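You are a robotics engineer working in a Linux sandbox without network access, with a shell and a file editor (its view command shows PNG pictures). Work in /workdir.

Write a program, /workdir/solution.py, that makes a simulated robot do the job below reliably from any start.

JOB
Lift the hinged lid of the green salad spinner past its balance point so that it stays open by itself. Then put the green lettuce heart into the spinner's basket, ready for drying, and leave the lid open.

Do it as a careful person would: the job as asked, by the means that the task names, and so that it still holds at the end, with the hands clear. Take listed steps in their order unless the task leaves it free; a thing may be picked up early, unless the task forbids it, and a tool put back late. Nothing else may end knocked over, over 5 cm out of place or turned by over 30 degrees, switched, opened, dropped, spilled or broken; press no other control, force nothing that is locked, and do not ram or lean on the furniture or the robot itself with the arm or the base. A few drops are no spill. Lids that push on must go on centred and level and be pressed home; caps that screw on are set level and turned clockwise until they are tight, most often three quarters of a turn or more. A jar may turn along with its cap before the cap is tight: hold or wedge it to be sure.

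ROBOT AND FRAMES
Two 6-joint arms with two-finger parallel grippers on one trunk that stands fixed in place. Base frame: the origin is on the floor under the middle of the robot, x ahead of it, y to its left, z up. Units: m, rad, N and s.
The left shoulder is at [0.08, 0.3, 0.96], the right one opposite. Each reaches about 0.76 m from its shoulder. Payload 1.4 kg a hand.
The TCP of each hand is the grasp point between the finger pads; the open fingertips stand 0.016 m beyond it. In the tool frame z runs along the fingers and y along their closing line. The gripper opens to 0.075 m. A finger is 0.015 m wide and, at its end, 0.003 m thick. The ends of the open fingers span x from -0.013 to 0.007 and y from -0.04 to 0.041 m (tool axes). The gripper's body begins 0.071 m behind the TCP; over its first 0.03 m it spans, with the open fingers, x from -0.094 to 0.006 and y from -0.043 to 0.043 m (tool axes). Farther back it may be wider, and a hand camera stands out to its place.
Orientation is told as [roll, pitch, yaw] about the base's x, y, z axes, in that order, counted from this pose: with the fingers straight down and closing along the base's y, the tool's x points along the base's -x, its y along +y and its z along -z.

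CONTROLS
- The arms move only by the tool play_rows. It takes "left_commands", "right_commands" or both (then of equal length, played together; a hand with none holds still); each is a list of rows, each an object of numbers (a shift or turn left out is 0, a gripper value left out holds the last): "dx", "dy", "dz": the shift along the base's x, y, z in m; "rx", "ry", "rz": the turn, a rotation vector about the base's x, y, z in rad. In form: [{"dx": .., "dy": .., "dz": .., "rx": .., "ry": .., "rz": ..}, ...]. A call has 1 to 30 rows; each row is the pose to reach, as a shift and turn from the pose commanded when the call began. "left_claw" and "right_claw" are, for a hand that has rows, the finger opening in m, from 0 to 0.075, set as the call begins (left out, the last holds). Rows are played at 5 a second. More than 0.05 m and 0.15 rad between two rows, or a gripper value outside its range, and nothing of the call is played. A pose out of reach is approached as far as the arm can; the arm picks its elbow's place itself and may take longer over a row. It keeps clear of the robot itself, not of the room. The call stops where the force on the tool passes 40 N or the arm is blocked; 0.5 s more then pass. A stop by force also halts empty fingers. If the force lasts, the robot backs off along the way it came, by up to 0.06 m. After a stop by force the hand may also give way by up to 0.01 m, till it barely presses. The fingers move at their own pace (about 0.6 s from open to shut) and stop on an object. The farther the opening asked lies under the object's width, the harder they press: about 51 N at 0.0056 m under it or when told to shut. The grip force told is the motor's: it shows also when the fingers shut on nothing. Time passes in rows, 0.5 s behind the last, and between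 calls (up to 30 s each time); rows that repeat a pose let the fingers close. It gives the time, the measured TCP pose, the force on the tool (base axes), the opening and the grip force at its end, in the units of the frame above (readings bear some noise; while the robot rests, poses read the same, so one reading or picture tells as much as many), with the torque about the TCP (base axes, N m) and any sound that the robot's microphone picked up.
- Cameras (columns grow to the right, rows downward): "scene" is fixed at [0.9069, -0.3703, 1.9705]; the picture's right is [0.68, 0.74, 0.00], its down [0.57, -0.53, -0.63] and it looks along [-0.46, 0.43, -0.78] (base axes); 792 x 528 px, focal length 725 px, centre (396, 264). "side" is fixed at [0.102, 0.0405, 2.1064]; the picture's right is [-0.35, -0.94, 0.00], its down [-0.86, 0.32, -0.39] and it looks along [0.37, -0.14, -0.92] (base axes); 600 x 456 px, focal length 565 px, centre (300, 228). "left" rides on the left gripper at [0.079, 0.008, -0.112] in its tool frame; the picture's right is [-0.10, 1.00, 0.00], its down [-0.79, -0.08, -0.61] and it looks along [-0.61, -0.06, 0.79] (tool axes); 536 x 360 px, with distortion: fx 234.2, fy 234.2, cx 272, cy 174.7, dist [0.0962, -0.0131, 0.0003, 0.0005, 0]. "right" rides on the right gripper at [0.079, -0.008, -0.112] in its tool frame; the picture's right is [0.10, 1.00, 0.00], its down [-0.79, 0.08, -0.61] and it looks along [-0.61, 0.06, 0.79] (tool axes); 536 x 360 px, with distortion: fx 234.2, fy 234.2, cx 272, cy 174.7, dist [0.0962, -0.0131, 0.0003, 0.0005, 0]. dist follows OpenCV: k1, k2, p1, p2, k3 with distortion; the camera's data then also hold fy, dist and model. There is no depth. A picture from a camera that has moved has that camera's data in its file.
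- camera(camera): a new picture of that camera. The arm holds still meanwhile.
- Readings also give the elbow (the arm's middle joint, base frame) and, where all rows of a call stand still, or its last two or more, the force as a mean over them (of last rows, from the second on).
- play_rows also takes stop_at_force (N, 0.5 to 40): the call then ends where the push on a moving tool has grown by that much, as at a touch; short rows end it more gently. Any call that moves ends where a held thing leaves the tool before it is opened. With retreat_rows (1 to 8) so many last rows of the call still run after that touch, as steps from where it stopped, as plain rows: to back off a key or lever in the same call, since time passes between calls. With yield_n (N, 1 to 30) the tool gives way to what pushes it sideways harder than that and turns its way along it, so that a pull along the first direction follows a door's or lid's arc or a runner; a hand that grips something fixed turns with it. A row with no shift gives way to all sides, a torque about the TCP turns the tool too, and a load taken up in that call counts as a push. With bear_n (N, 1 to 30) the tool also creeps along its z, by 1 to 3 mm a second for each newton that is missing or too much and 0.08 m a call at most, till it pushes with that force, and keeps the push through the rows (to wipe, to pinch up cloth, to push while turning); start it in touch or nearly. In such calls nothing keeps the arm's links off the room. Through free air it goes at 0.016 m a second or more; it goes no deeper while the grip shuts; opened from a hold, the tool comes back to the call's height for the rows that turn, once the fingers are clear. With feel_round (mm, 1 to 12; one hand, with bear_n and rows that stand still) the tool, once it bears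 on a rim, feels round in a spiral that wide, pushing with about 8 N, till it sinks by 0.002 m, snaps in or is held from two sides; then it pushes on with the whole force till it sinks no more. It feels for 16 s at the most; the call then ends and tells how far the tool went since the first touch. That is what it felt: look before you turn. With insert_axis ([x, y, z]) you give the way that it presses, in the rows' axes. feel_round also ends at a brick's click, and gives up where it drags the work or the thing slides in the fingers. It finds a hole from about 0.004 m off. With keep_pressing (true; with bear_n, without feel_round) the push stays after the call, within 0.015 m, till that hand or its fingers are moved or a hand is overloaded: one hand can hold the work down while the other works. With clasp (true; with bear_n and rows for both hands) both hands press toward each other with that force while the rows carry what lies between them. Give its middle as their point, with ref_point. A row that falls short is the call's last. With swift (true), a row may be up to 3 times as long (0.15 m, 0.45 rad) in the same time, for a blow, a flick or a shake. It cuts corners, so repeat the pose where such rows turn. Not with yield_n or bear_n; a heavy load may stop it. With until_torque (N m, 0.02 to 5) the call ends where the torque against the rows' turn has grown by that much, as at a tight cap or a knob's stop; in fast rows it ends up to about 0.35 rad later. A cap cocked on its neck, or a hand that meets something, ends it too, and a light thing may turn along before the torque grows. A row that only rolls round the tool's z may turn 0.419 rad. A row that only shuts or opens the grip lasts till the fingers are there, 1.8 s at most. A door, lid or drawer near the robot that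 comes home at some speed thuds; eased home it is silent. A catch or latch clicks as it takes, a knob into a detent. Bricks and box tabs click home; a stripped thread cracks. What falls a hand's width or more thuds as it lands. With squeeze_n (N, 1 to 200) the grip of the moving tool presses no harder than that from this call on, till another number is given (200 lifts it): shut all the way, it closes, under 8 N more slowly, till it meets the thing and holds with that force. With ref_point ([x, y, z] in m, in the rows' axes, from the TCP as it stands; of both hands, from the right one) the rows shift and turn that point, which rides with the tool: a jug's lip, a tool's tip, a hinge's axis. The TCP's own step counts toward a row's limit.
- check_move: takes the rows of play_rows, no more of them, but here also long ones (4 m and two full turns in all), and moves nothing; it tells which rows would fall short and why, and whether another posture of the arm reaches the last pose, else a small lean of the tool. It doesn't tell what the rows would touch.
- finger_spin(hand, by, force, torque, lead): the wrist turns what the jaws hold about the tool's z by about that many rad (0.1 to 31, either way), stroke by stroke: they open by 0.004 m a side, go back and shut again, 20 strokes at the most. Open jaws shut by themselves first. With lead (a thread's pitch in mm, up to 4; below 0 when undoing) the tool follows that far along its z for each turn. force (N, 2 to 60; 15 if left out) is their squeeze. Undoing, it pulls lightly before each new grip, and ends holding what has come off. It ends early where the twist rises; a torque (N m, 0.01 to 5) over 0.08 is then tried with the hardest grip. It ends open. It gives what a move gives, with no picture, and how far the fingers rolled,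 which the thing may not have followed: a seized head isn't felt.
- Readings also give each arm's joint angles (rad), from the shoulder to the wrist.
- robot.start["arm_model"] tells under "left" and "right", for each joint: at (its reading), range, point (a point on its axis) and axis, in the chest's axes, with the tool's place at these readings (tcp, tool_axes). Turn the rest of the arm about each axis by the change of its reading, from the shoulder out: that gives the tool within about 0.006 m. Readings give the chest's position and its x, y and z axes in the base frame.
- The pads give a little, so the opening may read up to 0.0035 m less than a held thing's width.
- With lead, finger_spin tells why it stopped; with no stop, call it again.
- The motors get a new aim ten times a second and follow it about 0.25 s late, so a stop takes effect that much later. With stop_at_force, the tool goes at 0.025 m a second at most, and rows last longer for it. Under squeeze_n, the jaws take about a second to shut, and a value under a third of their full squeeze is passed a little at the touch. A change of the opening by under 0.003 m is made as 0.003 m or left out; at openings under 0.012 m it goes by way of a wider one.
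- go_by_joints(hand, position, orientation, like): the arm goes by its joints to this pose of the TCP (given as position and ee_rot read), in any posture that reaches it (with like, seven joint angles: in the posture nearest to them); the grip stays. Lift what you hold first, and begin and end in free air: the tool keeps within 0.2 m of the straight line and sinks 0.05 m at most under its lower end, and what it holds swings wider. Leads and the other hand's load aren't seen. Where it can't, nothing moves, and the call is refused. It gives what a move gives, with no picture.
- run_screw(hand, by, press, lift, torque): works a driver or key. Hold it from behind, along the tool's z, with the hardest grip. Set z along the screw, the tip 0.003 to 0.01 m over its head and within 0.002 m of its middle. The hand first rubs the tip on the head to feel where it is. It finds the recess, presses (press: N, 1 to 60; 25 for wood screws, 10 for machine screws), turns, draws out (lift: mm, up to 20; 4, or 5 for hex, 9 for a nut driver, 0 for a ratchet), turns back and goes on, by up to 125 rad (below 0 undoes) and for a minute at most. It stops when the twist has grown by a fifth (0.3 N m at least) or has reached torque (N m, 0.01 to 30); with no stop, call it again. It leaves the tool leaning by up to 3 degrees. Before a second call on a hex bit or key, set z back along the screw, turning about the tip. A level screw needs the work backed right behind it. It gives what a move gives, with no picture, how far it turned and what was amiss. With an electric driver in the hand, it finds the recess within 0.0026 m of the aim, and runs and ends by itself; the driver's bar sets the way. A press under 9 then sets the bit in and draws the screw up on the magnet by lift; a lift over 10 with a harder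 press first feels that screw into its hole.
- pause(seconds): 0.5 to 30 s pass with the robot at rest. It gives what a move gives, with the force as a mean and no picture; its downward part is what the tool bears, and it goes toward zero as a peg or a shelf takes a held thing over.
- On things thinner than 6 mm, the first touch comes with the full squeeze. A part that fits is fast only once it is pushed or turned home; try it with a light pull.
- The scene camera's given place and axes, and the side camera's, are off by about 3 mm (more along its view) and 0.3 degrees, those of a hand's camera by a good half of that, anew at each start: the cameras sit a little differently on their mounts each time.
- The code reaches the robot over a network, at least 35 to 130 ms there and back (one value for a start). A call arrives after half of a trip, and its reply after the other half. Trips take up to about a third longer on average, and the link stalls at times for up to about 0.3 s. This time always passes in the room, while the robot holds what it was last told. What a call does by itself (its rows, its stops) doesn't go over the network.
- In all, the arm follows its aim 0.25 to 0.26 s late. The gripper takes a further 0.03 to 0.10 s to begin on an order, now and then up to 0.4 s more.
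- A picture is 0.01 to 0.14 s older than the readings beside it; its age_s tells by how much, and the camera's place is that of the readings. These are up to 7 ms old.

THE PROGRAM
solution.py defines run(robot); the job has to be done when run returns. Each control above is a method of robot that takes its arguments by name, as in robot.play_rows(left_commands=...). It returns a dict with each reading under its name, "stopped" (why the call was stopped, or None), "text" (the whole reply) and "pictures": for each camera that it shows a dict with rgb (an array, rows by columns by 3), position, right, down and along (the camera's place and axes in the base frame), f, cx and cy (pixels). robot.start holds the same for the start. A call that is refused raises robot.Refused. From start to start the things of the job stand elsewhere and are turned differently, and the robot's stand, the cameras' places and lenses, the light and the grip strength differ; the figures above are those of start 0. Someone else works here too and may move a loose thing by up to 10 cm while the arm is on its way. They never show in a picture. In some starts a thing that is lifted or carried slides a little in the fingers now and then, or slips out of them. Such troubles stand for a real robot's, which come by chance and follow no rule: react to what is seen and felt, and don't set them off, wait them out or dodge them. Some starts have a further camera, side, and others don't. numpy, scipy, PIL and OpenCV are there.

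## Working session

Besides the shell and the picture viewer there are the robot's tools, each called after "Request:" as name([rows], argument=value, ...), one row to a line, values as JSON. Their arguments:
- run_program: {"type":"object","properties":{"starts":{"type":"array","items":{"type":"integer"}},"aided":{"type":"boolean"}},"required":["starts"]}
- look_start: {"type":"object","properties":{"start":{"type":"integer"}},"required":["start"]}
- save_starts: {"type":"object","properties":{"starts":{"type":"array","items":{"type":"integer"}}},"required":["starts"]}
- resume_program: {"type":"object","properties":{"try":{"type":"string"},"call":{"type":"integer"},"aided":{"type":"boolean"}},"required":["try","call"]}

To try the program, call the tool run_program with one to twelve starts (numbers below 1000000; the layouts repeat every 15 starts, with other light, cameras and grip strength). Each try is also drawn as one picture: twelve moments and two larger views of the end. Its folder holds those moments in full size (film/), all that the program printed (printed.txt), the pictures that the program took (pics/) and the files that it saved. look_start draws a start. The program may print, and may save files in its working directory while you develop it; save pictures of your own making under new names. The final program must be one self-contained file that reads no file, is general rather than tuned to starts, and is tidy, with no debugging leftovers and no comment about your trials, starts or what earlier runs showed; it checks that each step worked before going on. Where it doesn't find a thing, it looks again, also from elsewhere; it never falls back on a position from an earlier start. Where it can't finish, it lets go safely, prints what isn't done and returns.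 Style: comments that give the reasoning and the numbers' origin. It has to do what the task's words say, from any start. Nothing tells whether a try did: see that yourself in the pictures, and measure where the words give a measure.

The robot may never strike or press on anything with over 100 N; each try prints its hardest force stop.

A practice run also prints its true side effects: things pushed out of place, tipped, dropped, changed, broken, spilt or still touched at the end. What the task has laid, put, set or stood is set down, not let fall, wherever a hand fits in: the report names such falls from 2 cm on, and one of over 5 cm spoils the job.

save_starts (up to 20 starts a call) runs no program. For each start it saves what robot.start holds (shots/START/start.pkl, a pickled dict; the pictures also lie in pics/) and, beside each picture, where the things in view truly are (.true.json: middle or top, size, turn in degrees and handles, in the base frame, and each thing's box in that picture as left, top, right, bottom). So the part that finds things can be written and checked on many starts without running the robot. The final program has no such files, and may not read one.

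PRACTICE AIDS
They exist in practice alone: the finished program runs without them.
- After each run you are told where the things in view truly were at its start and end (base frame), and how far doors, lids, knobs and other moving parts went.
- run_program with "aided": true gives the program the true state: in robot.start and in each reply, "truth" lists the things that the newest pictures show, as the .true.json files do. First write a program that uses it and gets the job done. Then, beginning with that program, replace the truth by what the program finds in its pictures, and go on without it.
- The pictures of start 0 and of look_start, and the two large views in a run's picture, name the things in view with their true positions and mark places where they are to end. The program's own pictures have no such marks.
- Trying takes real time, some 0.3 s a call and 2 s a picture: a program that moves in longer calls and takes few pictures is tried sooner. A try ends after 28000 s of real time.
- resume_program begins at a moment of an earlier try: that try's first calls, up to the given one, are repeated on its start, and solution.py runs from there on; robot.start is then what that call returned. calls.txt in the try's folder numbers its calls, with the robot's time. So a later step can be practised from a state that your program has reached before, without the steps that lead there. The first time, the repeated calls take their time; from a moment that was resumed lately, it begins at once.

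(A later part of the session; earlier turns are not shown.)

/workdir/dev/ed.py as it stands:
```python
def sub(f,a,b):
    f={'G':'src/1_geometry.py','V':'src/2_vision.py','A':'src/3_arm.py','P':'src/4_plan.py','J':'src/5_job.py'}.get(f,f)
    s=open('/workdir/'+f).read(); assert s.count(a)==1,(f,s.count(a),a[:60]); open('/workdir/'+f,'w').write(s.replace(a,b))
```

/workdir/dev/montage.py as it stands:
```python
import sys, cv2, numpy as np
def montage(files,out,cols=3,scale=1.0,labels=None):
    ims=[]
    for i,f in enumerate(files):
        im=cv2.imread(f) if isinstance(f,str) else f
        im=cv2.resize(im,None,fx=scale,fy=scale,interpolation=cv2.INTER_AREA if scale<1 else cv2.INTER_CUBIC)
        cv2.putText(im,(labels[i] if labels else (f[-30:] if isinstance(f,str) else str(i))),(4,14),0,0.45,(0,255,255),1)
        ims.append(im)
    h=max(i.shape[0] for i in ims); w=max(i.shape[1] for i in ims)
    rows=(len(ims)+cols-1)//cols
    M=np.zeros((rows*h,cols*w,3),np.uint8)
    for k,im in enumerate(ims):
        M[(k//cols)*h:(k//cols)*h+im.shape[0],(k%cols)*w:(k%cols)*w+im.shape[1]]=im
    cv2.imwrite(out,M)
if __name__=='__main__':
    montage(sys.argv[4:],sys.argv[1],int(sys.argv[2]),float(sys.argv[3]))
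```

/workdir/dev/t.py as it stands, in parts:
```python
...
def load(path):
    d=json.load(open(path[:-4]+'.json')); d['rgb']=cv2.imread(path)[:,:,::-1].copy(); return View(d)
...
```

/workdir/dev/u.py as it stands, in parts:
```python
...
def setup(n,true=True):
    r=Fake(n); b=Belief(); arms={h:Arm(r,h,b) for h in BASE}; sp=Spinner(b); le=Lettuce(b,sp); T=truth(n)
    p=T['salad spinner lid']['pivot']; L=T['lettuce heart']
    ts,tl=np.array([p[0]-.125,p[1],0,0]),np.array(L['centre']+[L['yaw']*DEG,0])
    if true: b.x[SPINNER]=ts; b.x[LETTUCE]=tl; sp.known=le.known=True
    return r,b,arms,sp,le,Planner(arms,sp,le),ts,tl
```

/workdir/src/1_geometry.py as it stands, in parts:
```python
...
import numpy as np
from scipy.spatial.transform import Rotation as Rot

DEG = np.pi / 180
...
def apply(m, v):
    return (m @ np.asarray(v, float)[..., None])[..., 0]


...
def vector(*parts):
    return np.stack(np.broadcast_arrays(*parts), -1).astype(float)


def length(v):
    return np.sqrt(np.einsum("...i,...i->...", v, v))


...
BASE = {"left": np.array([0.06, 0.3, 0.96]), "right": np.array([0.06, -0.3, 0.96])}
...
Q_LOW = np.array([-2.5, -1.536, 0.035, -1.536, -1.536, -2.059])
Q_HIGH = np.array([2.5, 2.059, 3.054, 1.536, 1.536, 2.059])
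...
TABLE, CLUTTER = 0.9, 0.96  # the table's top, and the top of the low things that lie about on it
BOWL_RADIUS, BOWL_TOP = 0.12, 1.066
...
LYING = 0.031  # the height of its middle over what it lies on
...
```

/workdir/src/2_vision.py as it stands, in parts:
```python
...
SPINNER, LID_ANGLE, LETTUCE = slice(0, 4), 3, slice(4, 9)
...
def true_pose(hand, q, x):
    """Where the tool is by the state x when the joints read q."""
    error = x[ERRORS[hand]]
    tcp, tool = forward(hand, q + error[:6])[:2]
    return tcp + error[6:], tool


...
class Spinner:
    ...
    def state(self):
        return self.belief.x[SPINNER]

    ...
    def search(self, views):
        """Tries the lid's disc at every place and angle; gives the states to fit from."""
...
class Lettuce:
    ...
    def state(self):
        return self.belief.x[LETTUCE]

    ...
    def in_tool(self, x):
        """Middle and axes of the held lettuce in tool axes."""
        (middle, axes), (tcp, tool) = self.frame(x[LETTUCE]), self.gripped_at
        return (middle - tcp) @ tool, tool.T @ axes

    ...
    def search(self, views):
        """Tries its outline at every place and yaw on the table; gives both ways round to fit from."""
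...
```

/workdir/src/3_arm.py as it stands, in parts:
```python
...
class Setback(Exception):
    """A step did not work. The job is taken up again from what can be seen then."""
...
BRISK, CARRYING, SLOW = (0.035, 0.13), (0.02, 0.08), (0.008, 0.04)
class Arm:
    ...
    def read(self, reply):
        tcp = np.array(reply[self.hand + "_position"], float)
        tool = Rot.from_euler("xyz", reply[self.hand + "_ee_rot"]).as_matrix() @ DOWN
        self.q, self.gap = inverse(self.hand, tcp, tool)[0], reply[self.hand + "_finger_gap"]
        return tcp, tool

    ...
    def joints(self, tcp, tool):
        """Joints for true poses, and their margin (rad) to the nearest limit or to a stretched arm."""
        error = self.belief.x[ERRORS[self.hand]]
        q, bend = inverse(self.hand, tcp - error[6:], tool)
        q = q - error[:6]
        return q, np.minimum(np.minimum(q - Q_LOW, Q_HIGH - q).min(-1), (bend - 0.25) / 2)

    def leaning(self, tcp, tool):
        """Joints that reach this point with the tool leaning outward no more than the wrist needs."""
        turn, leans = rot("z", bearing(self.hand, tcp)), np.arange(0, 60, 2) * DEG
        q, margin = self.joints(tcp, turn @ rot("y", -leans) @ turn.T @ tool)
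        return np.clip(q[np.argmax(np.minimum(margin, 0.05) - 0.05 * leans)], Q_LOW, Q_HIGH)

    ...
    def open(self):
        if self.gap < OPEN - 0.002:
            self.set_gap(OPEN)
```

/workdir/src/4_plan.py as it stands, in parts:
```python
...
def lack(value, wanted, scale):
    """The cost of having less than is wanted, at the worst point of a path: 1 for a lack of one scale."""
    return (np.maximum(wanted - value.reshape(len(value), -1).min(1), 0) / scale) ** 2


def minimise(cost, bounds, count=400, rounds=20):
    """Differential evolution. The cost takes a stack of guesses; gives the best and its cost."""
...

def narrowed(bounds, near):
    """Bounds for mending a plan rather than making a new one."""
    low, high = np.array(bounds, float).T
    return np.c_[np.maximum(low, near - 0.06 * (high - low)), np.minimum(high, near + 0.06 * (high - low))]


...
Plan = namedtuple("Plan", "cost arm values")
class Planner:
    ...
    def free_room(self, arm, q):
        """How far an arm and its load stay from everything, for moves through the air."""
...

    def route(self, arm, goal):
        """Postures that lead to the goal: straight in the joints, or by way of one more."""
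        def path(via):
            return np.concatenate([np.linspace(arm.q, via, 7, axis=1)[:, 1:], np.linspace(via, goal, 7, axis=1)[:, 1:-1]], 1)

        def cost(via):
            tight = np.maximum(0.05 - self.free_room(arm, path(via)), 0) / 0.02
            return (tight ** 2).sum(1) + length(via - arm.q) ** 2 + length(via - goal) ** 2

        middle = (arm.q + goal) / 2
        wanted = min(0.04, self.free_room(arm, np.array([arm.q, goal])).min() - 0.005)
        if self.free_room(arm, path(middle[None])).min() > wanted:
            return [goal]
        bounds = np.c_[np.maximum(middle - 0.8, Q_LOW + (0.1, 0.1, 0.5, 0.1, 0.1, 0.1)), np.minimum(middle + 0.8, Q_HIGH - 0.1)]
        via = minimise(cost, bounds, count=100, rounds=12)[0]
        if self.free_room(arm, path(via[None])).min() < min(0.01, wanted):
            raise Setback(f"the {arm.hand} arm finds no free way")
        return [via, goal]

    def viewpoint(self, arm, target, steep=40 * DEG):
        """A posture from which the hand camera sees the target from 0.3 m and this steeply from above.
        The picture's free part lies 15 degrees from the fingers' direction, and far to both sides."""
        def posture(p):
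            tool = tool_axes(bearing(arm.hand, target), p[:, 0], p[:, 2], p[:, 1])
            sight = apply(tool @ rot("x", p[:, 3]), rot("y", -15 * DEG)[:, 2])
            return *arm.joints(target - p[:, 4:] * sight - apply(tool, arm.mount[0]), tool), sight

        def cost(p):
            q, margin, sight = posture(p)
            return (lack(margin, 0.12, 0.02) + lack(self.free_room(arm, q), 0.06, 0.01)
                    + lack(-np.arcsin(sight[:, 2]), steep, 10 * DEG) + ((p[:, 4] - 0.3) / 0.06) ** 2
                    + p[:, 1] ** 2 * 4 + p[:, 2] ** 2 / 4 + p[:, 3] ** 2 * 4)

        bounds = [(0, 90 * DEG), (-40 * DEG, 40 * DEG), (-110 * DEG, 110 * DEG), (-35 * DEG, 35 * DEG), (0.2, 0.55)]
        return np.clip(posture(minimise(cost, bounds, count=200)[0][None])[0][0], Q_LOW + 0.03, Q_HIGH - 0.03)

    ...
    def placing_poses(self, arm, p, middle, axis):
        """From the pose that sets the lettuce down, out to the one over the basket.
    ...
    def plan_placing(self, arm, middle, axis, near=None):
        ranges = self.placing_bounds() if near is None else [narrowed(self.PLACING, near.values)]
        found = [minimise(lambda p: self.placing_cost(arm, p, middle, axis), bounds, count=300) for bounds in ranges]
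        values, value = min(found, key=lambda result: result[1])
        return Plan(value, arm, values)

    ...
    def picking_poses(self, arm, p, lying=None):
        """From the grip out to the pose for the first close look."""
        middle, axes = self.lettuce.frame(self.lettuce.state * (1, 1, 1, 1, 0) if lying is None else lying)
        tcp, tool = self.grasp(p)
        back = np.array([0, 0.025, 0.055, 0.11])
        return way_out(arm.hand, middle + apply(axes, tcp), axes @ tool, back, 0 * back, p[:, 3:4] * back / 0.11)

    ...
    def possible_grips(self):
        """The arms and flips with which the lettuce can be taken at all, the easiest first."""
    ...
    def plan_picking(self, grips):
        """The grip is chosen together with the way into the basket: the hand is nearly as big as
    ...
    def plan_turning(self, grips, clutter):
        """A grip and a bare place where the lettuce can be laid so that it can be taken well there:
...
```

```bash
cd /workdir && cut -c1-220 runs/013_start25/log.txt | awk '/^lay_on_table/{f=1} f' | head -50; echo =====; cut -c1-220 runs/013_start37/log.txt | awk '/^lay_in_basket/{f=1} f' | head -30
```

```text
lay_on_table ['', '']
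    play l 31 t 99.1 at [0.414 0.115 0.993] err [-1.5 -0.2  0.4] 0.3deg gap 0.0619 F [7.4, -2.6, 1.9]  
  fit 21 lettuce [('left', 26)] sup [0.68] sur 0 [524.8 237.1 929.1 196.   -1.3] d [ 0.2 -0.6 -0.8  0.7 -0.2]  hand [-0.  0.  0.] off [ 0.   0.1  0.6 -1.8  0.2  0.4]
    play l 8 t 101.5 at [0.414 0.115 0.943] err [-1.7 -0.8  9. ] 1.6deg gap 0.0619 F [0.7, 0.0, -1.1]  
    play l 2 t 102.5 at [0.413 0.115 0.933] err [-2.3 -0.3 -1. ] 0.4deg gap 0.0619 F [-8.0, 2.4, -3.0]  
let_go_of_lettuce ['left']
    play l 4 t 104.3 at [0.413 0.116 0.933] err [0.3 0.3 0.1] 0.1deg gap 0.0681 F [0.0, -0.5, 0.1]  
    play l 4 t 105.9 at [0.413 0.116 0.933] err [-0.   0.1  0. ] 0.0deg gap 0.0749 F [0.1, -0.5, 0.2]  
    play l 6 t 107.7 at [0.444 0.151 1.029] err [ 3.3 -2.2 -4.9] 0.9deg gap 0.0749 F [7.5, -2.2, 3.3]  
    play l 21 t 112.6 at [0.268 0.402 1.2  ] err [1.6 0.2 4.2] 1.0deg gap 0.0749 F [0.9, -2.1, -4.3]  
locate_lettuce []
  fit 22 lettuce [('scene', 27), ('side', 28)] sup [0.   0.87] sur 1 [421.5 125.6 931.   55.5  -0.2] d [ 1.5  5.6 -0.  10.5 -0.2] 
  fit 23 lettuce [('scene', 27), ('side', 28)] sup [0.   0.63] sur 1 [424.6 131.8 931.1 230.7  -0. ] d [ 4.6 11.8  0.1  5.7 -0. ] 
    play l 9 t 115.7 at [0.329 0.163 1.085] err [-2.4  1.5  4.8] 0.3deg gap 0.0749 F [0.3, 0.6, 2.0]  
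  fit 24 lettuce [('left', 29)] sup [0.45] sur 1 [417.4 124.5 931.2  51.7  -0.3] d [-2.6  4.5  0.2  6.7 -0.3]  hand [ 0.2 -1.3 -0.9] off [ 0.   0.1  0.6 -1.9 -0.1  0.4]
  fit 25 lettuce [('left', 29)] sup [0.42] sur 1 [426.  122.9 930.8 221.7   0.1] d [ 6.   2.9 -0.2 -3.3  0.1]  hand [-1.3 -1.2  1. ] off [ 0.   0.2  0.6 -1.9 -0.1  0.5]
  !! locate_lettuce the lettuce doesn't show from close by
clear_hands []
    play l 8 t 118.2 at [0.27  0.403 1.191] err [ 3.3  1.7 -4.7] 0.9deg gap 0.0749 F [1.6, -2.4, 0.0]  
find_spinner []
  fit 26 salad s [('scene', 30), ('side', 31)] sup [0.59 0.78] sur 1 [546.5 -48.5  -0.4  97.6] d [ 6.5 11.5  0.1 -2.4] 
look_into_basket []
    play r 19 t 123.2 at [ 0.459 -0.077  1.17 ] err [-3.3 -0.8  5. ] 1.1deg gap 0.0749 F [-5.6, -5.0, -7.0]  
  fit 27 salad s [('right', 32)] sup [0.82] sur 3 [546.6 -49.2  -1.1  98.7] d [ 0.  -0.7 -0.7  1. ]  hand [-1.3 -0.1 -2.7] off [-0.1 -0.1 -0.  -2.  -0.1  4.2]
  share right 0.00
locate_lettuce []
  fit 28 lettuce [('scene', 33), ('side', 34)] sup [0.   0.87] sur 1 [421.2 124.9 931.   56.4  -0.2] d [ 1.2  4.9  0.  11.4 -0.2] 
  fit 29 lettuce [('scene', 33), ('side', 34)] sup [0.   0.63] sur 1 [424.5 130.9 931.1 230.6  -0. ] d [ 4.5 10.9  0.1  5.6 -0. ] 
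    play r 19 t 128.6 at [ 0.262 -0.401  1.191] err [-0.3 -1.1 -2. ] 0.8deg gap 0.0749 F [0.9, 2.6, -0.5]  
    play l 9 t 131.2 at [0.346 0.151 1.094] err [-3.8 -0.3  1.8] 1.0deg gap 0.0749 F [0.0, 1.3, -1.0]  
  fit 30 lettuce [('left', 35)] sup [0.43] sur 3 [420.2 119.5 930.8  35.2   0.6] d [ 0.2 -0.5 -0.2 20.2  0.6]  hand [1.  0.  0.9] off [-0.   0.2  0.6 -2.1  0.3  0.1]
  fit 31 lettuce [('left', 35)] sup [0.37] sur 2 [419.6 123.5 930.9 209.8  -0.4] d [-0.4  3.5 -0.1 14.8 -0.4]  hand [ 0.8 -1.3  0.5] off [-0.   0.2  0.6 -2.1  0.   0.2]
  !! locate_lettuce the lettuce doesn't show from close by
clear_hands []
    play l 9 t 133.9 at [0.267 0.4   1.193] err [ 1.1 -0.7 -2.1] 0.8deg gap 0.0749 F [1.1, -2.2, 2.6]  
find_spinner []
  fit 32 salad s [('scene', 36), ('side', 37)] sup [0.6  0.79] sur 1 [546.4 -48.4  -0.5  97.6] d [ 6.4 -3.4  0.7 -2.4] 
look_into_basket []
    play r 19 t 138.9 at [ 0.459 -0.08   1.176] err [-0.9 -2.5  1.2] 0.9deg gap 0.0749 F [-7.2, -4.5, -8.3]  
  fit 33 salad s [('right', 38)] sup [0.87] sur 1 [546.4 -49.5  -0.4  98.9] d [ 0.  -1.1  0.1  1.2]  hand [ 0.1  1.3 -0.5] off [-0.1 -0.1  0.  -2.  -0.2  4.7]
  share right 0.00
locate_lettuce []
  fit 34 lettuce [('scene', 39), ('side', 40)] sup [0.   0.87] sur 1 [421.1 124.5 931.   55.7  -0.2] d [ 1.1  4.5 -0.  10.7 -0.2] 
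  fit 35 lettuce [('scene', 39), ('side', 40)] sup [0.   0.63] sur 1 [423.7 131.1 931.1 227.9  -0. ] d [ 3.7 11.1  0.1  2.9 -0. ] 
    play r 19 t 144.1 at [ 0.262 -0.399  1.189] err [ 1.1  0.5 -2.8] 1.0deg gap 0.0749 F [0.5, 2.2, 0.1]  
    play l 9 t 146.6 at [0.33  0.161 1.083] err [-1.2  1.2  3.2] 0.5deg gap 0.0749 F [3.4, -0.4, 3.2]  
  fit 36 lettuce [('left', 41)] sup [0.5] sur 1 [417.5 123.7 931.2  52.1  -0.4] d [-2.5  3.7  0.2  7.1 -0.4]  hand [ 0.3 -1.5 -0.9] off [-0.   0.1  0.6 -1.9 -0.1  0.4]
  fit 37 lettuce [('left', 41)] sup [0.44] sur 1 [426.  122.  930.7 222.3  -0. ] d [ 6.   2.  -0.3 -2.7 -0. ]  hand [-1.5 -1.2  1.4] off [ 0.   0.2  0.6 -1.9 -0.1  0.5]
   plan_picking right cost 1.8 [-0.015  0.65  -0.006  0.008  0.     0.564  0.006  1.27   0.036 -0.008  0.002  0.028  0.402] 6.0s
pick ['']
=====
lay_in_basket []
  fit 21 lettuce [('left', 26)] sup [0.7] sur 0 [675.8 216.6 930.6 325.   -0.2] d [0.6 1.  0.  1.2 1. ]  hand [-0.  0. -0.] off [-0.2  0.1  0.7  0.3  0.6  0.8]
   plan_placing left cost 1.5 [ 0.594 -0.006 -1.298  0.037  0.01   0.001  0.015  0.365] 0.7s
      held [-9.  0. 11.] [-0.76  0.02  0.65] margin 0.10 room 14 let 8 sink 13
    play l 39 t 93.0 at [0.595 0.242 1.309] err [ 19.5 215.5 165.5] 44.1deg gap 0.0627 F [3.0, 0.3, 0.0]  
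  !! lay_in_basket a move of the left arm was refused: row 1 steps farther than a row can; nothing moved
clear_hands []
find_spinner []
  fit 22 salad s [('scene', 27), ('side', 28)] sup [0.94 0.84] sur 0 [544.9   1.3  -1.5  98.2] d [ 4.9  1.3 -0.  -1.8] 
lay_in_basket []
  fit 23 lettuce [('left', 29)] sup [0.8] sur 0 [676.1 217.  930.  324.9  -1.6] d [ 0.3  0.5 -0.6 -0.2 -1.4]  hand [-0. -0.  0.] off [-0.2  0.1  0.7  0.4  0.6  0.8]
   plan_placing left cost 1.6 [ 0.599  0.017 -1.276  0.038  0.01   0.001  0.015  0.587] 0.8s
      held [-9.  1. 11.] [-0.77  0.02  0.63] margin 0.10 room 13 let 7 sink 13
    play l 15 t 98.6 at [0.566 0.03  1.142] err [-6.1  2.4 -1.4] 1.6deg gap 0.0627 F [-0.3, 0.7, -1.6]  
  fit 24 lettuce [('left', 30)] sup [0.86] sur 0 [676.2 217.3 930.  324.9  -2.3] d [ 0.1  0.3  0.   0.1 -0.7]  hand [-0.  0. -0.] off [-0.2  0.1  0.7  0.4  0.6  0.8]
  fit 25 salad s [('left', 30)] sup [0.64] sur 2 [545.4   1.2  -1.5  98. ] d [ 0.6 -0.1 -0.  -0.1]  hand [-4.4  1.1 -3.3] off [-0.2  0.1  0.7  1.2  0.2  1.4]
   plan_placing left cost 1.7 [ 0.606 -0.012 -1.336  0.039  0.007  0.001  0.015  0.591] 0.3s
      held [-9.  1. 11.] [-0.78  0.02  0.62] margin 0.10 room 13 let 7 sink 13
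    play l 12 t 102.0 at [0.571 0.025 1.066] err [-4.1  0.8 13.8] 1.9deg gap 0.0627 F [-10.4, 5.4, -7.1]  
    play l 2 t 103.0 at [0.574 0.024 1.05 ] err [-0.5 -0.5 -1.8] 0.4deg gap 0.0627 F [-4.5, 2.9, -3.9]  
  fit 26 lettuce [('left', 31)] sup [0.51] sur 0 [676.  217.  930.1 324.6  -4.3] d [-0.2 -0.3  0.1 -0.3 -2. ]  hand [-0.  0.  0.] off [-0.2  0.1  0.7  1.2  0.2  1.4]
  fit 27 salad s [('left', 31)] sup [0.5] sur 2 [545.6   1.4  -1.5  98. ] d [ 0.2  0.2 -0.  -0.1]  hand [-0.8 -1.3 -0. ] off [-0.3  0.1  0.7  1.5  0.5  1. ]
   plan_placing left cost 1.8 [ 0.602 -0.053 -1.413  0.04   0.002  0.001  0.015  0.553] 0.3s
      held [-9.  0. 11.] [-0.8   0.02  0.59] margin 0.10 room 13 let 6 sink 12
    play l 7 t 105.4 at [0.585 0.016 1.011] err [0.6 0.7 6.2] 1.0deg gap 0.0627 F [-14.1, 7.7, -6.3]  
    play l 1 t 106.2 at [0.586 0.014 1.011] err [ 1.6 -1.3  7. ] 0.9deg gap 0.0627 F [8.7, -5.6, 6.0]  
    play l 1 t 107.0 at [0.585 0.015 1.011] err [ 1.3 -0.8  6.3] 1.3deg gap 0.0627 F [7.2, -4.4, 5.6]  
let_go_of_lettuce ['left']
    play l 4 t 108.9 at [0.584 0.015 1.01 ] err [-1.6  0.  -1. ] 0.4deg gap 0.0686 F [-2.0, 0.9, -1.2]  
    play l 4 t 110.3 at [0.584 0.015 1.01 ] err [ 0.2  0.1 -0. ] 0.1deg gap 0.0748 F [-1.1, 0.0, 0.3]  
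```

```bash
cd /workdir && cat dev/u.py | head -40; ls shots | head -30; python3 - <<'E'
import json,glob,re,os
for d in sorted(glob.glob('runs/01[23]_start*')+glob.glob('runs/009_start*')):
    n=int(d.split('start')[1]); tr=None
    for f in glob.glob('shots/%d/pics/*.true.json'%(n%15))+glob.glob('shots/%d/*.true.json'%(n%15)):
        j=json.load(open(f)); L=j if isinstance(j,list) else j.get('things',j)
        for t in L:
            if 'lettuce' in str(t.get('name')) and 'goal' not in str(t.get('name')): tr=t
    log=open(d+'/log.txt').read()
    m=re.search(r"lettuce \[\(('scene'.*?)\] sup .*?sur \d+ \[(.*?)\]",log)
    print(d,{k:v for k,v in tr.items() if k in('middle','position','turn')} if tr else None,m.group(1),m.group(2))
E
```

```text
import sys,os,json,glob,pickle,time
os.chdir('/workdir'); sys.path.insert(0,'dev')
for f in sorted(glob.glob('src/[1-5]_*.py')): exec(compile(open(f).read(),f,'exec'))
np.set_printoptions(precision=3,suppress=True,linewidth=220)
from montage import montage
def truth(s):
    T={}
    for f in glob.glob(f'shots/{s}/pics/*.true.json'):
        for t in json.load(open(f))['things']: T[t['name']]=t
    return T
class Fake:
    def __init__(s,n): s.start=pickle.load(open(f'shots/{n}/start.pkl','rb'))
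def setup(n,true=True):
    r=Fake(n); b=Belief(); arms={h:Arm(r,h,b) for h in BASE}; sp=Spinner(b); le=Lettuce(b,sp); T=truth(n)
    p=T['salad spinner lid']['pivot']; L=T['lettuce heart']
    ts,tl=np.array([p[0]-.125,p[1],0,0]),np.array(L['centre']+[L['yaw']*DEG,0])
    if true: b.x[SPINNER]=ts; b.x[LETTUCE]=tl; sp.known=le.known=True
    return r,b,arms,sp,le,Planner(arms,sp,le),ts,tl
0
1
10
11
12
13
14
15
16
17
18
19
2
3
4
5
6
7
8
9
runs/009_start0 {} 'scene', 16), ('side', 17) 519.2 249.3 930.7   1.4  -0.3
runs/009_start3 {} 'scene', 20), ('side', 21) 470.4 288.9 930.2  22.3  -0.5
runs/009_start5 {} 'scene', 20), ('side', 21) 643.7 236.7 930.4 149.8  -0.4
runs/012_start0 {} 'scene', 16), ('side', 17) 519.8 249.4 930.8   1.4  -0.3
runs/012_start1 {} 'scene', 17), ('side', 18) 604.6 225.4 930.6  17.3  -0. 
runs/012_start11 {} 'scene', 20), ('side', 21) 425.8 143.2 930.3  28.6  -0.4
runs/012_start12 {} 'scene', 16), ('side', 17) 679.2 115.8 929.1 123.4  -0.8
runs/012_start4 {} 'scene', 16), ('side', 17) 701.2 219.9 931.4 135.3   0.1
runs/012_start6 {} 'scene', 17), ('side', 18) 527.6  92.6 930.9  69.5  -0.1
runs/013_start22 {} 'scene', 17), ('side', 18) 686.2 211.1 930.9 144.7  -0.2
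runs/013_start23 {} 'scene', 20), ('side', 21) 678.5 260.2 930.7 176.2  -0. 
runs/013_start24 {} 'scene', 13), ('side', 14) 492.8 281.9 930.5 131.5   0.1
runs/013_start25 {} 'scene', 20), ('side', 21) 523.8 236.9 930.5   7.4  -0.1
runs/013_start28 {} 'scene', 13), ('side', 14) 625.7 264.6 929.7  16.   -0.4
runs/013_start29 {} 'scene', 16), ('side', 17) 611.1 281.3 930.5  95.   -0.3
runs/013_start32 {} 'scene', 16), ('side', 17) 616.2 185.3 931.  170.7   0.1
runs/013_start35 {} 'scene', 16), ('side', 17) 645.1 239.5 930.7 149.    0.1
runs/013_start36 {} 'scene', 38), ('side', 39) 525.6  91.6 929.9  71.   -1. 
runs/013_start37 {} 'scene', 20), ('side', 21) 682.  211.8 930.8 144.4   0.1
runs/013_start42 {} 'scene', 16), ('side', 17) 676.6 117.1 931.3 123.1  -0. 
runs/013_start44 {} 'scene', 16), ('side', 17) 606.4 282.2 930.4 105.1  -0.3
```

```bash
cd /workdir && python3 dev/montage.py view/a.png 3 1 runs/013_start25/fits/024_let_left.jpg runs/013_start25/fits/030_let_left.jpg runs/013_start42/fits/014_let_left.jpg runs/013_start42/fits/019_let_left.jpg runs/013_start42/fits/035_let_*.jpg runs/013_start42/fits/038_let_*.jpg
```

```text
(no output)
```

View /workdir/view/a.png

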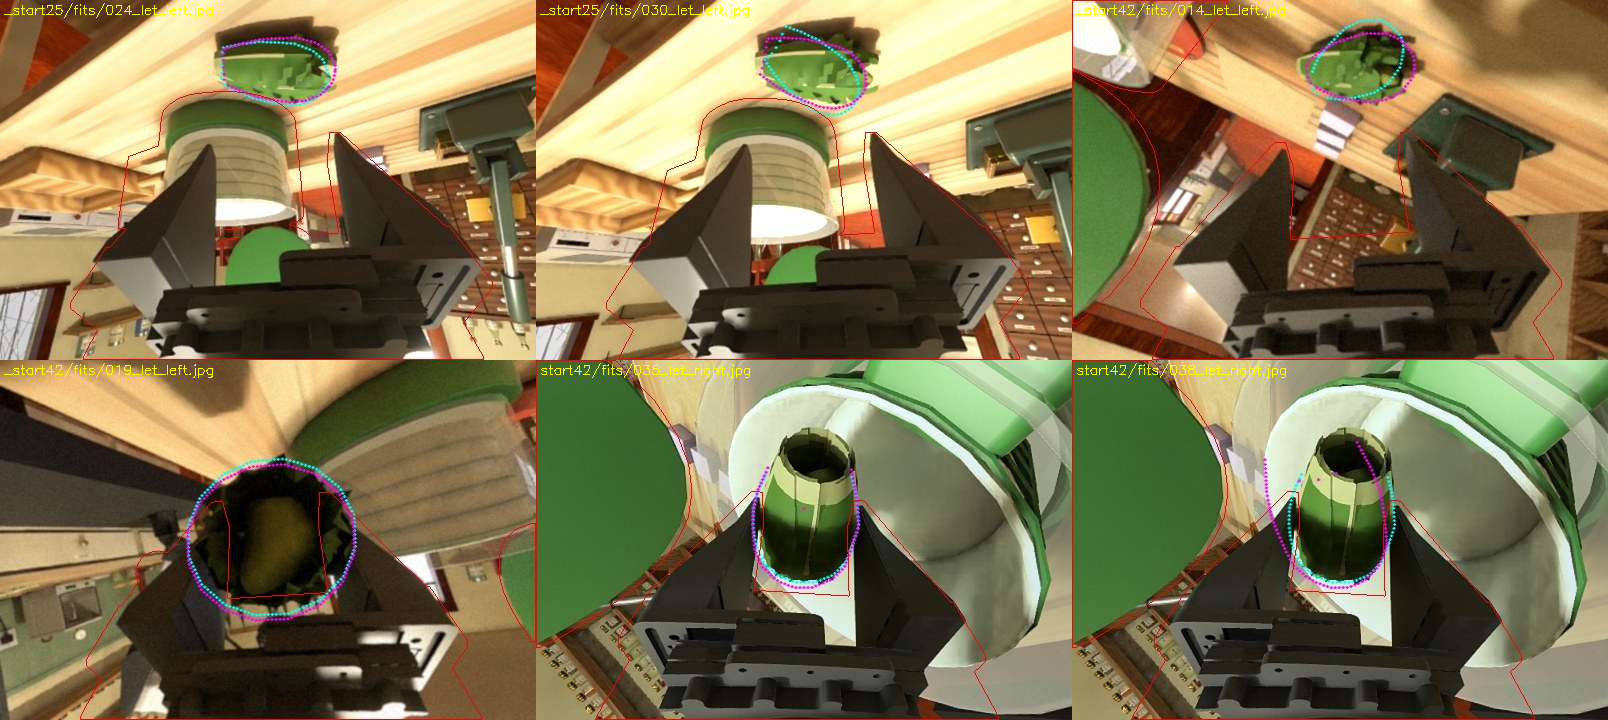

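```bash
cd /workdir && cat dev/d3.py; cat dev/ed.py; cat dev/r.py; ls shots/*/pics/*side.png | wc -l
```

```text
from u import *
s0=float(sys.argv[1])
Planner.PICKING[0]=(s0-0.001,s0)
_pc=Planner.picking_cost
Planner.picking_cost=lambda s,arm,p,lying=None:_pc(s,arm,p,lying)-lack(-p[:,:1],0.027,0.01)
for n in range(15):
    r,b,arms,sp,le,pl,ts,tl=setup(n); b.x[3]=98*DEG
    g=pl.possible_grips(); p=pl.plan_picking(g); v=p.values[None]; m,a=pl.in_grasp(v); f=pl.placing_faults(p.arm,v[:,5:],m,a)
    print(n,p.arm.hand[0],'cost %.1f pick %.1f'%(p.cost,pl.picking_cost(p.arm,v)[0]),'pitch/roll/flip',(v[0,[1,2,4]]/DEG).round(),'place',(v[0,5:8]/DEG).round(),'margin %.2f room %.0f let %.0f sink %.0f'%(f[0].min(),f[1].min()*1e3,f[2].min()*1e3,f[3][0]*1e3),flush=True)
def sub(f,a,b):
    f={'G':'src/1_geometry.py','V':'src/2_vision.py','A':'src/3_arm.py','P':'src/4_plan.py','J':'src/5_job.py'}.get(f,f)
    s=open('/workdir/'+f).read(); assert s.count(a)==1,(f,s.count(a),a[:60]); open('/workdir/'+f,'w').write(s.replace(a,b))
# offline replay helpers: R(run) gives records; mk(run,i) a View with belief
import sys,pickle,glob,types,numpy as np,cv2
src=''.join(open(f).read() for f in sorted(glob.glob('/workdir/src/[1-5]_*.py')))
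exec(compile(src,'sol','exec'),globals())
np.set_printoptions(precision=3,suppress=True,linewidth=200)
_c={}
def R(run):
    if run not in _c: _c[run]=pickle.load(open(f'/workdir/runs/{run}/rec.pkl','rb'))
    return _c[run]
def mk(run,i):
    D=R(run); r=D['rec'][i]; b=Belief(); b.x,b.cov=r['x'].copy(),r['cov'].copy(); arms={}
    for h in BASE:
        a=Arm.__new__(Arm); a.hand,a.belief,a.mount=h,b,D['mount'][h]; a.q,a.gap=r['q'][h]; arms[h]=a
    sp=Spinner(b); sp.known=True; le=Lettuce(b,sp); le.holder,le.gripped_at=r['holder'],r['at']
    rgb=cv2.imdecode(r['png'],1); v=View(r['name'],dict(r['picture'],rgb=rgb),arms,b.x); v.rgb=rgb
    return types.SimpleNamespace(b=b,sp=sp,le=le,v=v,arms=arms,pl=Planner(arms,sp,le))
def overlay(thing,view,xs,scale=1,gain=1):
    im=cv2.resize(np.clip(view.rgb[:,:,::-1]*float(gain),0,255).astype(np.uint8),None,fx=scale,fy=scale,interpolation=cv2.INTER_CUBIC)
    for x,col in zip(xs,((255,255,0),(255,0,255))):
        view.aim(x); c=thing.corners(x,view)
        for kind,mix,nr in thing.contours(view,c,x):
            for u in (view.project(mix@c)+.5)*scale-.5: cv2.circle(im,(int(u[0]*8),int(u[1]*8)),8,col,-1,cv2.LINE_AA,3)
    return im
20
```

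```bash
cd /workdir && cat > dev/d6.py <<'E'
# carry routes on all layouts
from u import *
C='dev/d6.pkl'; cache=pickle.load(open(C,'rb')) if os.path.exists(C) else {}
def report(tag,pl,arm,le,b,goal):
    t=time.process_time()
    try: way=pl.route(arm,goal)
    except Setback as e: print(tag,e); return
    t=time.process_time()-t
    c=np.r_[[arm.q],way]; fine=np.linspace(c[:-1],c[1:],30,axis=1).reshape(-1,6)
    tcp,tool=true_pose(arm.hand,fine,b.x); mid=tcp+apply(tool,le.in_tool(b.x)[0]); room=pl.free_room(arm,fine)
    turns=Rot.from_matrix(tool[1:]@np.swapaxes(tool[:-1],1,2)).magnitude(); rows=np.maximum(length(np.diff(tcp,axis=0))/CARRYING[0],turns/CARRYING[1])
    print(tag,arm.hand[0],'vias',len(way)-1,'rows %.0f'%rows.sum(),'z max %.3f mean %.3f end %.3f'%(mid[:,2].max(),(mid[1:,2]*rows).sum()/rows.sum(),mid[-1,2]),'x %.2f..%.2f'%(mid[:,0].min(),mid[:,0].max()),'y max %.2f'%mid[:,1].max(),'room min %.0f ends %.0f %.0f'%(room.min()*1e3,room[0]*1e3,room[-1]*1e3),'%.1fs'%t,flush=True)
def hold(pl,arm,le,b,plan):
    tcp,tool=(x[0,0] for x in pl.picking_poses(arm,plan.values[None])); le.holder,le.gripped_at=arm.hand,(tcp,tool)
    arm.q=arm.leaning(tcp+(0,0,0.06),tool); arm.gap=0.062
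def rest(arms):
    for a in arms.values(): a.q=np.array([0.45*np.sign(BASE[a.hand][1]),-0.45,1.45,1.3,0,0])
for n in range(15):
    r,b,arms,sp,le,pl,ts,tl=setup(n); b.x[3]=98*DEG; rest(arms)
    if n not in cache:
        g=pl.possible_grips(); p=pl.plan_picking(g); turn=None
        if p.cost>=6:
            t=pl.plan_turning(g,lambda at:0*at[...,0])
            if t.cost<p.cost-1:
                turn=(t.arm.hand,t.values); b.x[LETTUCE]=vector(*t.values[5:7],TABLE+LYING,t.values[7],0); p=pl.plan_picking(pl.possible_grips()); b.x[LETTUCE]=tl
        cache[n]=(turn,(p.arm.hand,p.values)); pickle.dump(cache,open(C,'wb'))
    turn,pick=cache[n]
    if turn:
        t=Plan(0,arms[turn[0]],turn[1]); hold(pl,t.arm,le,b,t); there=vector(*t.values[5:7],TABLE+LYING,t.values[7],0)
        tcps,tools=(x[0] for x in pl.picking_poses(t.arm,t.values[None],there))
        report('%2d turn'%n,pl,t.arm,le,b,t.arm.leaning(tcps[0]+(0,0,0.06),tools[0])); le.holder=None; rest(arms); b.x[LETTUCE]=there
    p=Plan(0,arms[pick[0]],pick[1]); hold(pl,p.arm,le,b,p); m,a=le.in_tool(b.x)
    pp=pl.plan_placing(p.arm,m,a[:,0]); tcps,tools=(x[0] for x in pl.placing_poses(p.arm,pp.values[None],m,a[:,0]))
    report('%2d put '%n,pl,p.arm,le,b,np.clip(p.arm.joints(tcps[-1],tools[-1])[0],Q_LOW,Q_HIGH))
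E
cd dev && python3 d6.py
```

```text
 0 turn l vias 0 rows 20 z max 0.992 mean 0.991 end 0.991 x 0.50..0.53 y max 0.30 room min -6 ends -6 -3 0.0s
 0 put  l vias 1 rows 35 z max 1.356 mean 1.210 end 1.138 x 0.49..0.58 y max 0.30 room min -3 ends -3 33 0.7s
 1 turn l vias 1 rows 37 z max 1.326 mean 1.163 end 0.991 x 0.42..0.61 y max 0.26 room min -5 ends -5 -3 0.7s
 1 put  r vias 1 rows 33 z max 1.248 mean 1.166 end 1.142 x 0.29..0.58 y max 0.24 room min 0 ends 0 35 0.5s
 2 turn l vias 0 rows 22 z max 0.991 mean 0.985 end 0.991 x 0.42..0.62 y max 0.21 room min -10 ends -6 -3 0.0s
 2 put  r vias 1 rows 33 z max 1.262 mean 1.170 end 1.139 x 0.30..0.58 y max 0.22 room min -1 ends -1 34 0.7s
 3 put  l vias 1 rows 31 z max 1.331 mean 1.195 end 1.141 x 0.46..0.58 y max 0.29 room min -3 ends -3 33 0.6s
 4 put  l vias 1 rows 28 z max 1.273 mean 1.171 end 1.140 x 0.57..0.69 y max 0.24 room min -0 ends -0 36 0.9s
 5 put  l vias 1 rows 28 z max 1.298 mean 1.180 end 1.138 x 0.58..0.64 y max 0.24 room min -1 ends -1 34 0.8s
 6 put  r vias 1 rows 41 z max 1.251 mean 1.166 end 1.139 x 0.33..0.63 y max 0.19 room min 0 ends 0 33 0.7s
 7 put  l vias 1 rows 30 z max 1.300 mean 1.186 end 1.143 x 0.57..0.68 y max 0.24 room min -1 ends -1 34 0.7s
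 8 put  l vias 1 rows 27 z max 1.289 mean 1.176 end 1.140 x 0.58..0.67 y max 0.26 room min -2 ends -2 33 0.7s
 9 put  l vias 1 rows 34 z max 1.356 mean 1.206 end 1.140 x 0.49..0.58 y max 0.29 room min -3 ends -3 32 0.7s
10 turn l vias 0 rows 30 z max 0.995 mean 0.993 end 0.991 x 0.45..0.53 y max 0.24 room min -5 ends -5 -3 0.0s
10 put  r vias 1 rows 31 z max 1.287 mean 1.183 end 1.149 x 0.38..0.58 y max 0.18 room min -1 ends -1 43 0.9s
11 put  r vias 1 rows 28 z max 1.295 mean 1.178 end 1.147 x 0.42..0.58 y max 0.14 room min -3 ends -3 40 0.7s
12 turn l vias 0 rows 13 z max 0.991 mean 0.988 end 0.991 x 0.44..0.68 y max 0.13 room min -6 ends -5 -3 0.0s
12 put  r vias 1 rows 36 z max 1.245 mean 1.165 end 1.146 x 0.28..0.57 y max 0.18 room min -1 ends -1 42 0.6s
13 put  l vias 1 rows 29 z max 1.310 mean 1.187 end 1.142 x 0.57..0.63 y max 0.27 room min -3 ends -3 34 0.7s
14 put  l vias 1 rows 31 z max 1.336 mean 1.199 end 1.143 x 0.54..0.61 y max 0.29 room min -2 ends -2 37 0.7s
```

```bash
cd /workdir && python3 - <<'E'
import sys; sys.path.insert(0,'dev')
from ed import sub
s=open('src/4_plan.py').read()
a=s.index('    def route(self'); b=s.index('    def viewpoint')
new='''    def fall_risk(self, arm, q):
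        """Should the lettuce slip out, it is to fall no farther than it has to, and well within the
        table, whose edge lies 0.23 m before the spinner's axis."""
        tcp, tool = true_pose(arm.hand, q, arm.belief.x)
        x, _, z = np.moveaxis(tcp + apply(tool, self.lettuce.in_tool(arm.belief.x)[0]), -1, 0)
        return (z - TABLE) ** 2 * (1 / 0.15 ** 2 + (np.maximum(self.spinner.state[0] - 0.08 - x, 0) / 0.008) ** 2
                                   + (np.maximum(z - BOWL_TOP - 0.05, 0) / 0.006) ** 2)

    def route(self, arm, goal):
        """Postures that lead to the goal: the straight line in the joints, bent by a half and a whole
        sine wave where it would come within 0.04 m of something. Only its ends may lie closer."""
        share = np.linspace(0, 1, 17)[:, None]
        line, waves = arm.q + share * (goal - arm.q), np.sin(np.pi * share * (1, 2))
        ends = self.free_room(arm, line[[0, -1]])
        wanted = np.minimum((ends + 0.15 * np.c_[share, 1 - share]).min(1), 0.04)

        def path(p):
            return np.clip(line + waves @ p.reshape(-1, 2, 6), np.minimum(line, Q_LOW + 0.1), np.maximum(line, Q_HIGH - 0.1))

        def cost(p):
            q = path(p)
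            total = lack(self.free_room(arm, q) - wanted, 0, 0.005) + 16 * (np.diff(q, axis=1) ** 2).sum((1, 2))
            return total + (self.fall_risk(arm, q).mean(1) if self.lettuce.holder == arm.hand else 0)

        if self.lettuce.holder != arm.hand and (self.free_room(arm, line) > wanted - 0.002).all():
            return [goal]
        way = path(refine(cost, minimise(cost, [(-0.7, 0.7)] * 6 + [(0, 0)] * 6, count=60, rounds=6)[0]))[0]
        if (self.free_room(arm, way) < wanted - 0.025).any():
            raise Setback(f"the {arm.hand} arm finds no free way")
        return way[1:]

'''
s=s[:a]+new+s[b:]
s=s.replace('''def narrowed(''','''def refine(cost, start):
    """Goes downhill from a guess."""
    def with_slope(p):
        costs = cost(np.r_[[p], p + 1e-3 * np.eye(len(p))])
        return costs[0], (costs[1:] - costs[0]) / 1e-3

    return optimize.minimize(with_slope, start, jac=True, method="BFGS", options={"maxiter": 40}).x


def narrowed(''')
open('src/4_plan.py','w').write(s)
sub('G','from scipy.spatial','from scipy import optimize\nfrom scipy.spatial')
E
cd dev && python3 d6.py
```

```text
 0 turn l vias 15 rows 20 z max 1.045 mean 1.025 end 0.991 x 0.50..0.53 y max 0.30 room min -6 ends -6 -3 0.9s
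 0 put  l vias 15 rows 19 z max 1.149 mean 1.103 end 1.138 x 0.50..0.59 y max 0.31 room min -3 ends -3 33 0.7s
 1 turn l vias 15 rows 27 z max 1.043 mean 1.023 end 0.991 x 0.42..0.61 y max 0.25 room min -5 ends -5 -3 0.9s
 1 put  r vias 15 rows 22 z max 1.149 mean 1.105 end 1.142 x 0.41..0.58 y max 0.23 room min 0 ends 0 35 0.7s
 2 turn l vias 15 rows 22 z max 1.044 mean 1.024 end 0.991 x 0.42..0.62 y max 0.23 room min -6 ends -6 -3 0.9s
 2 put  r vias 15 rows 19 z max 1.152 mean 1.111 end 1.139 x 0.42..0.58 y max 0.20 room min -1 ends -1 34 0.8s
 3 put  l vias 15 rows 26 z max 1.150 mean 1.089 end 1.141 x 0.46..0.58 y max 0.29 room min -3 ends -3 33 0.6s
 4 put  l vias 15 rows 18 z max 1.147 mean 1.097 end 1.140 x 0.58..0.69 y max 0.24 room min -0 ends -0 36 1.0s
 5 put  l vias 15 rows 21 z max 1.147 mean 1.108 end 1.138 x 0.58..0.64 y max 0.29 room min -1 ends -1 34 0.7s
 6 put  r vias 15 rows 22 z max 1.148 mean 1.116 end 1.139 x 0.49..0.63 y max 0.11 room min 0 ends 0 33 0.9s
 7 put  l vias 15 rows 17 z max 1.148 mean 1.106 end 1.143 x 0.58..0.68 y max 0.22 room min -1 ends -1 34 0.7s
 8 put  l vias 15 rows 21 z max 1.152 mean 1.109 end 1.140 x 0.58..0.67 y max 0.26 room min -2 ends -2 33 0.8s
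 9 put  l vias 15 rows 21 z max 1.154 mean 1.092 end 1.140 x 0.49..0.59 y max 0.29 room min -3 ends -3 32 0.8s
10 turn l vias 15 rows 30 z max 1.046 mean 1.025 end 0.991 x 0.45..0.53 y max 0.24 room min -5 ends -5 -3 0.9s
10 put  r vias 15 rows 21 z max 1.149 mean 1.105 end 1.149 x 0.44..0.58 y max 0.18 room min -1 ends -1 43 0.7s
11 put  r vias 15 rows 24 z max 1.148 mean 1.100 end 1.147 x 0.42..0.58 y max 0.15 room min -3 ends -3 40 0.8s
12 turn l vias 15 rows 16 z max 1.050 mean 1.025 end 0.991 x 0.44..0.68 y max 0.13 room min -5 ends -5 -3 0.8s
12 put  r vias 15 rows 23 z max 1.146 mean 1.102 end 1.146 x 0.43..0.57 y max 0.14 room min -1 ends -1 42 0.8s
13 put  l vias 15 rows 24 z max 1.149 mean 1.089 end 1.142 x 0.58..0.63 y max 0.27 room min -3 ends -3 34 1.1s
14 put  l vias 15 rows 17 z max 1.145 mean 1.098 end 1.143 x 0.57..0.61 y max 0.29 room min -2 ends -2 37 0.9s
```

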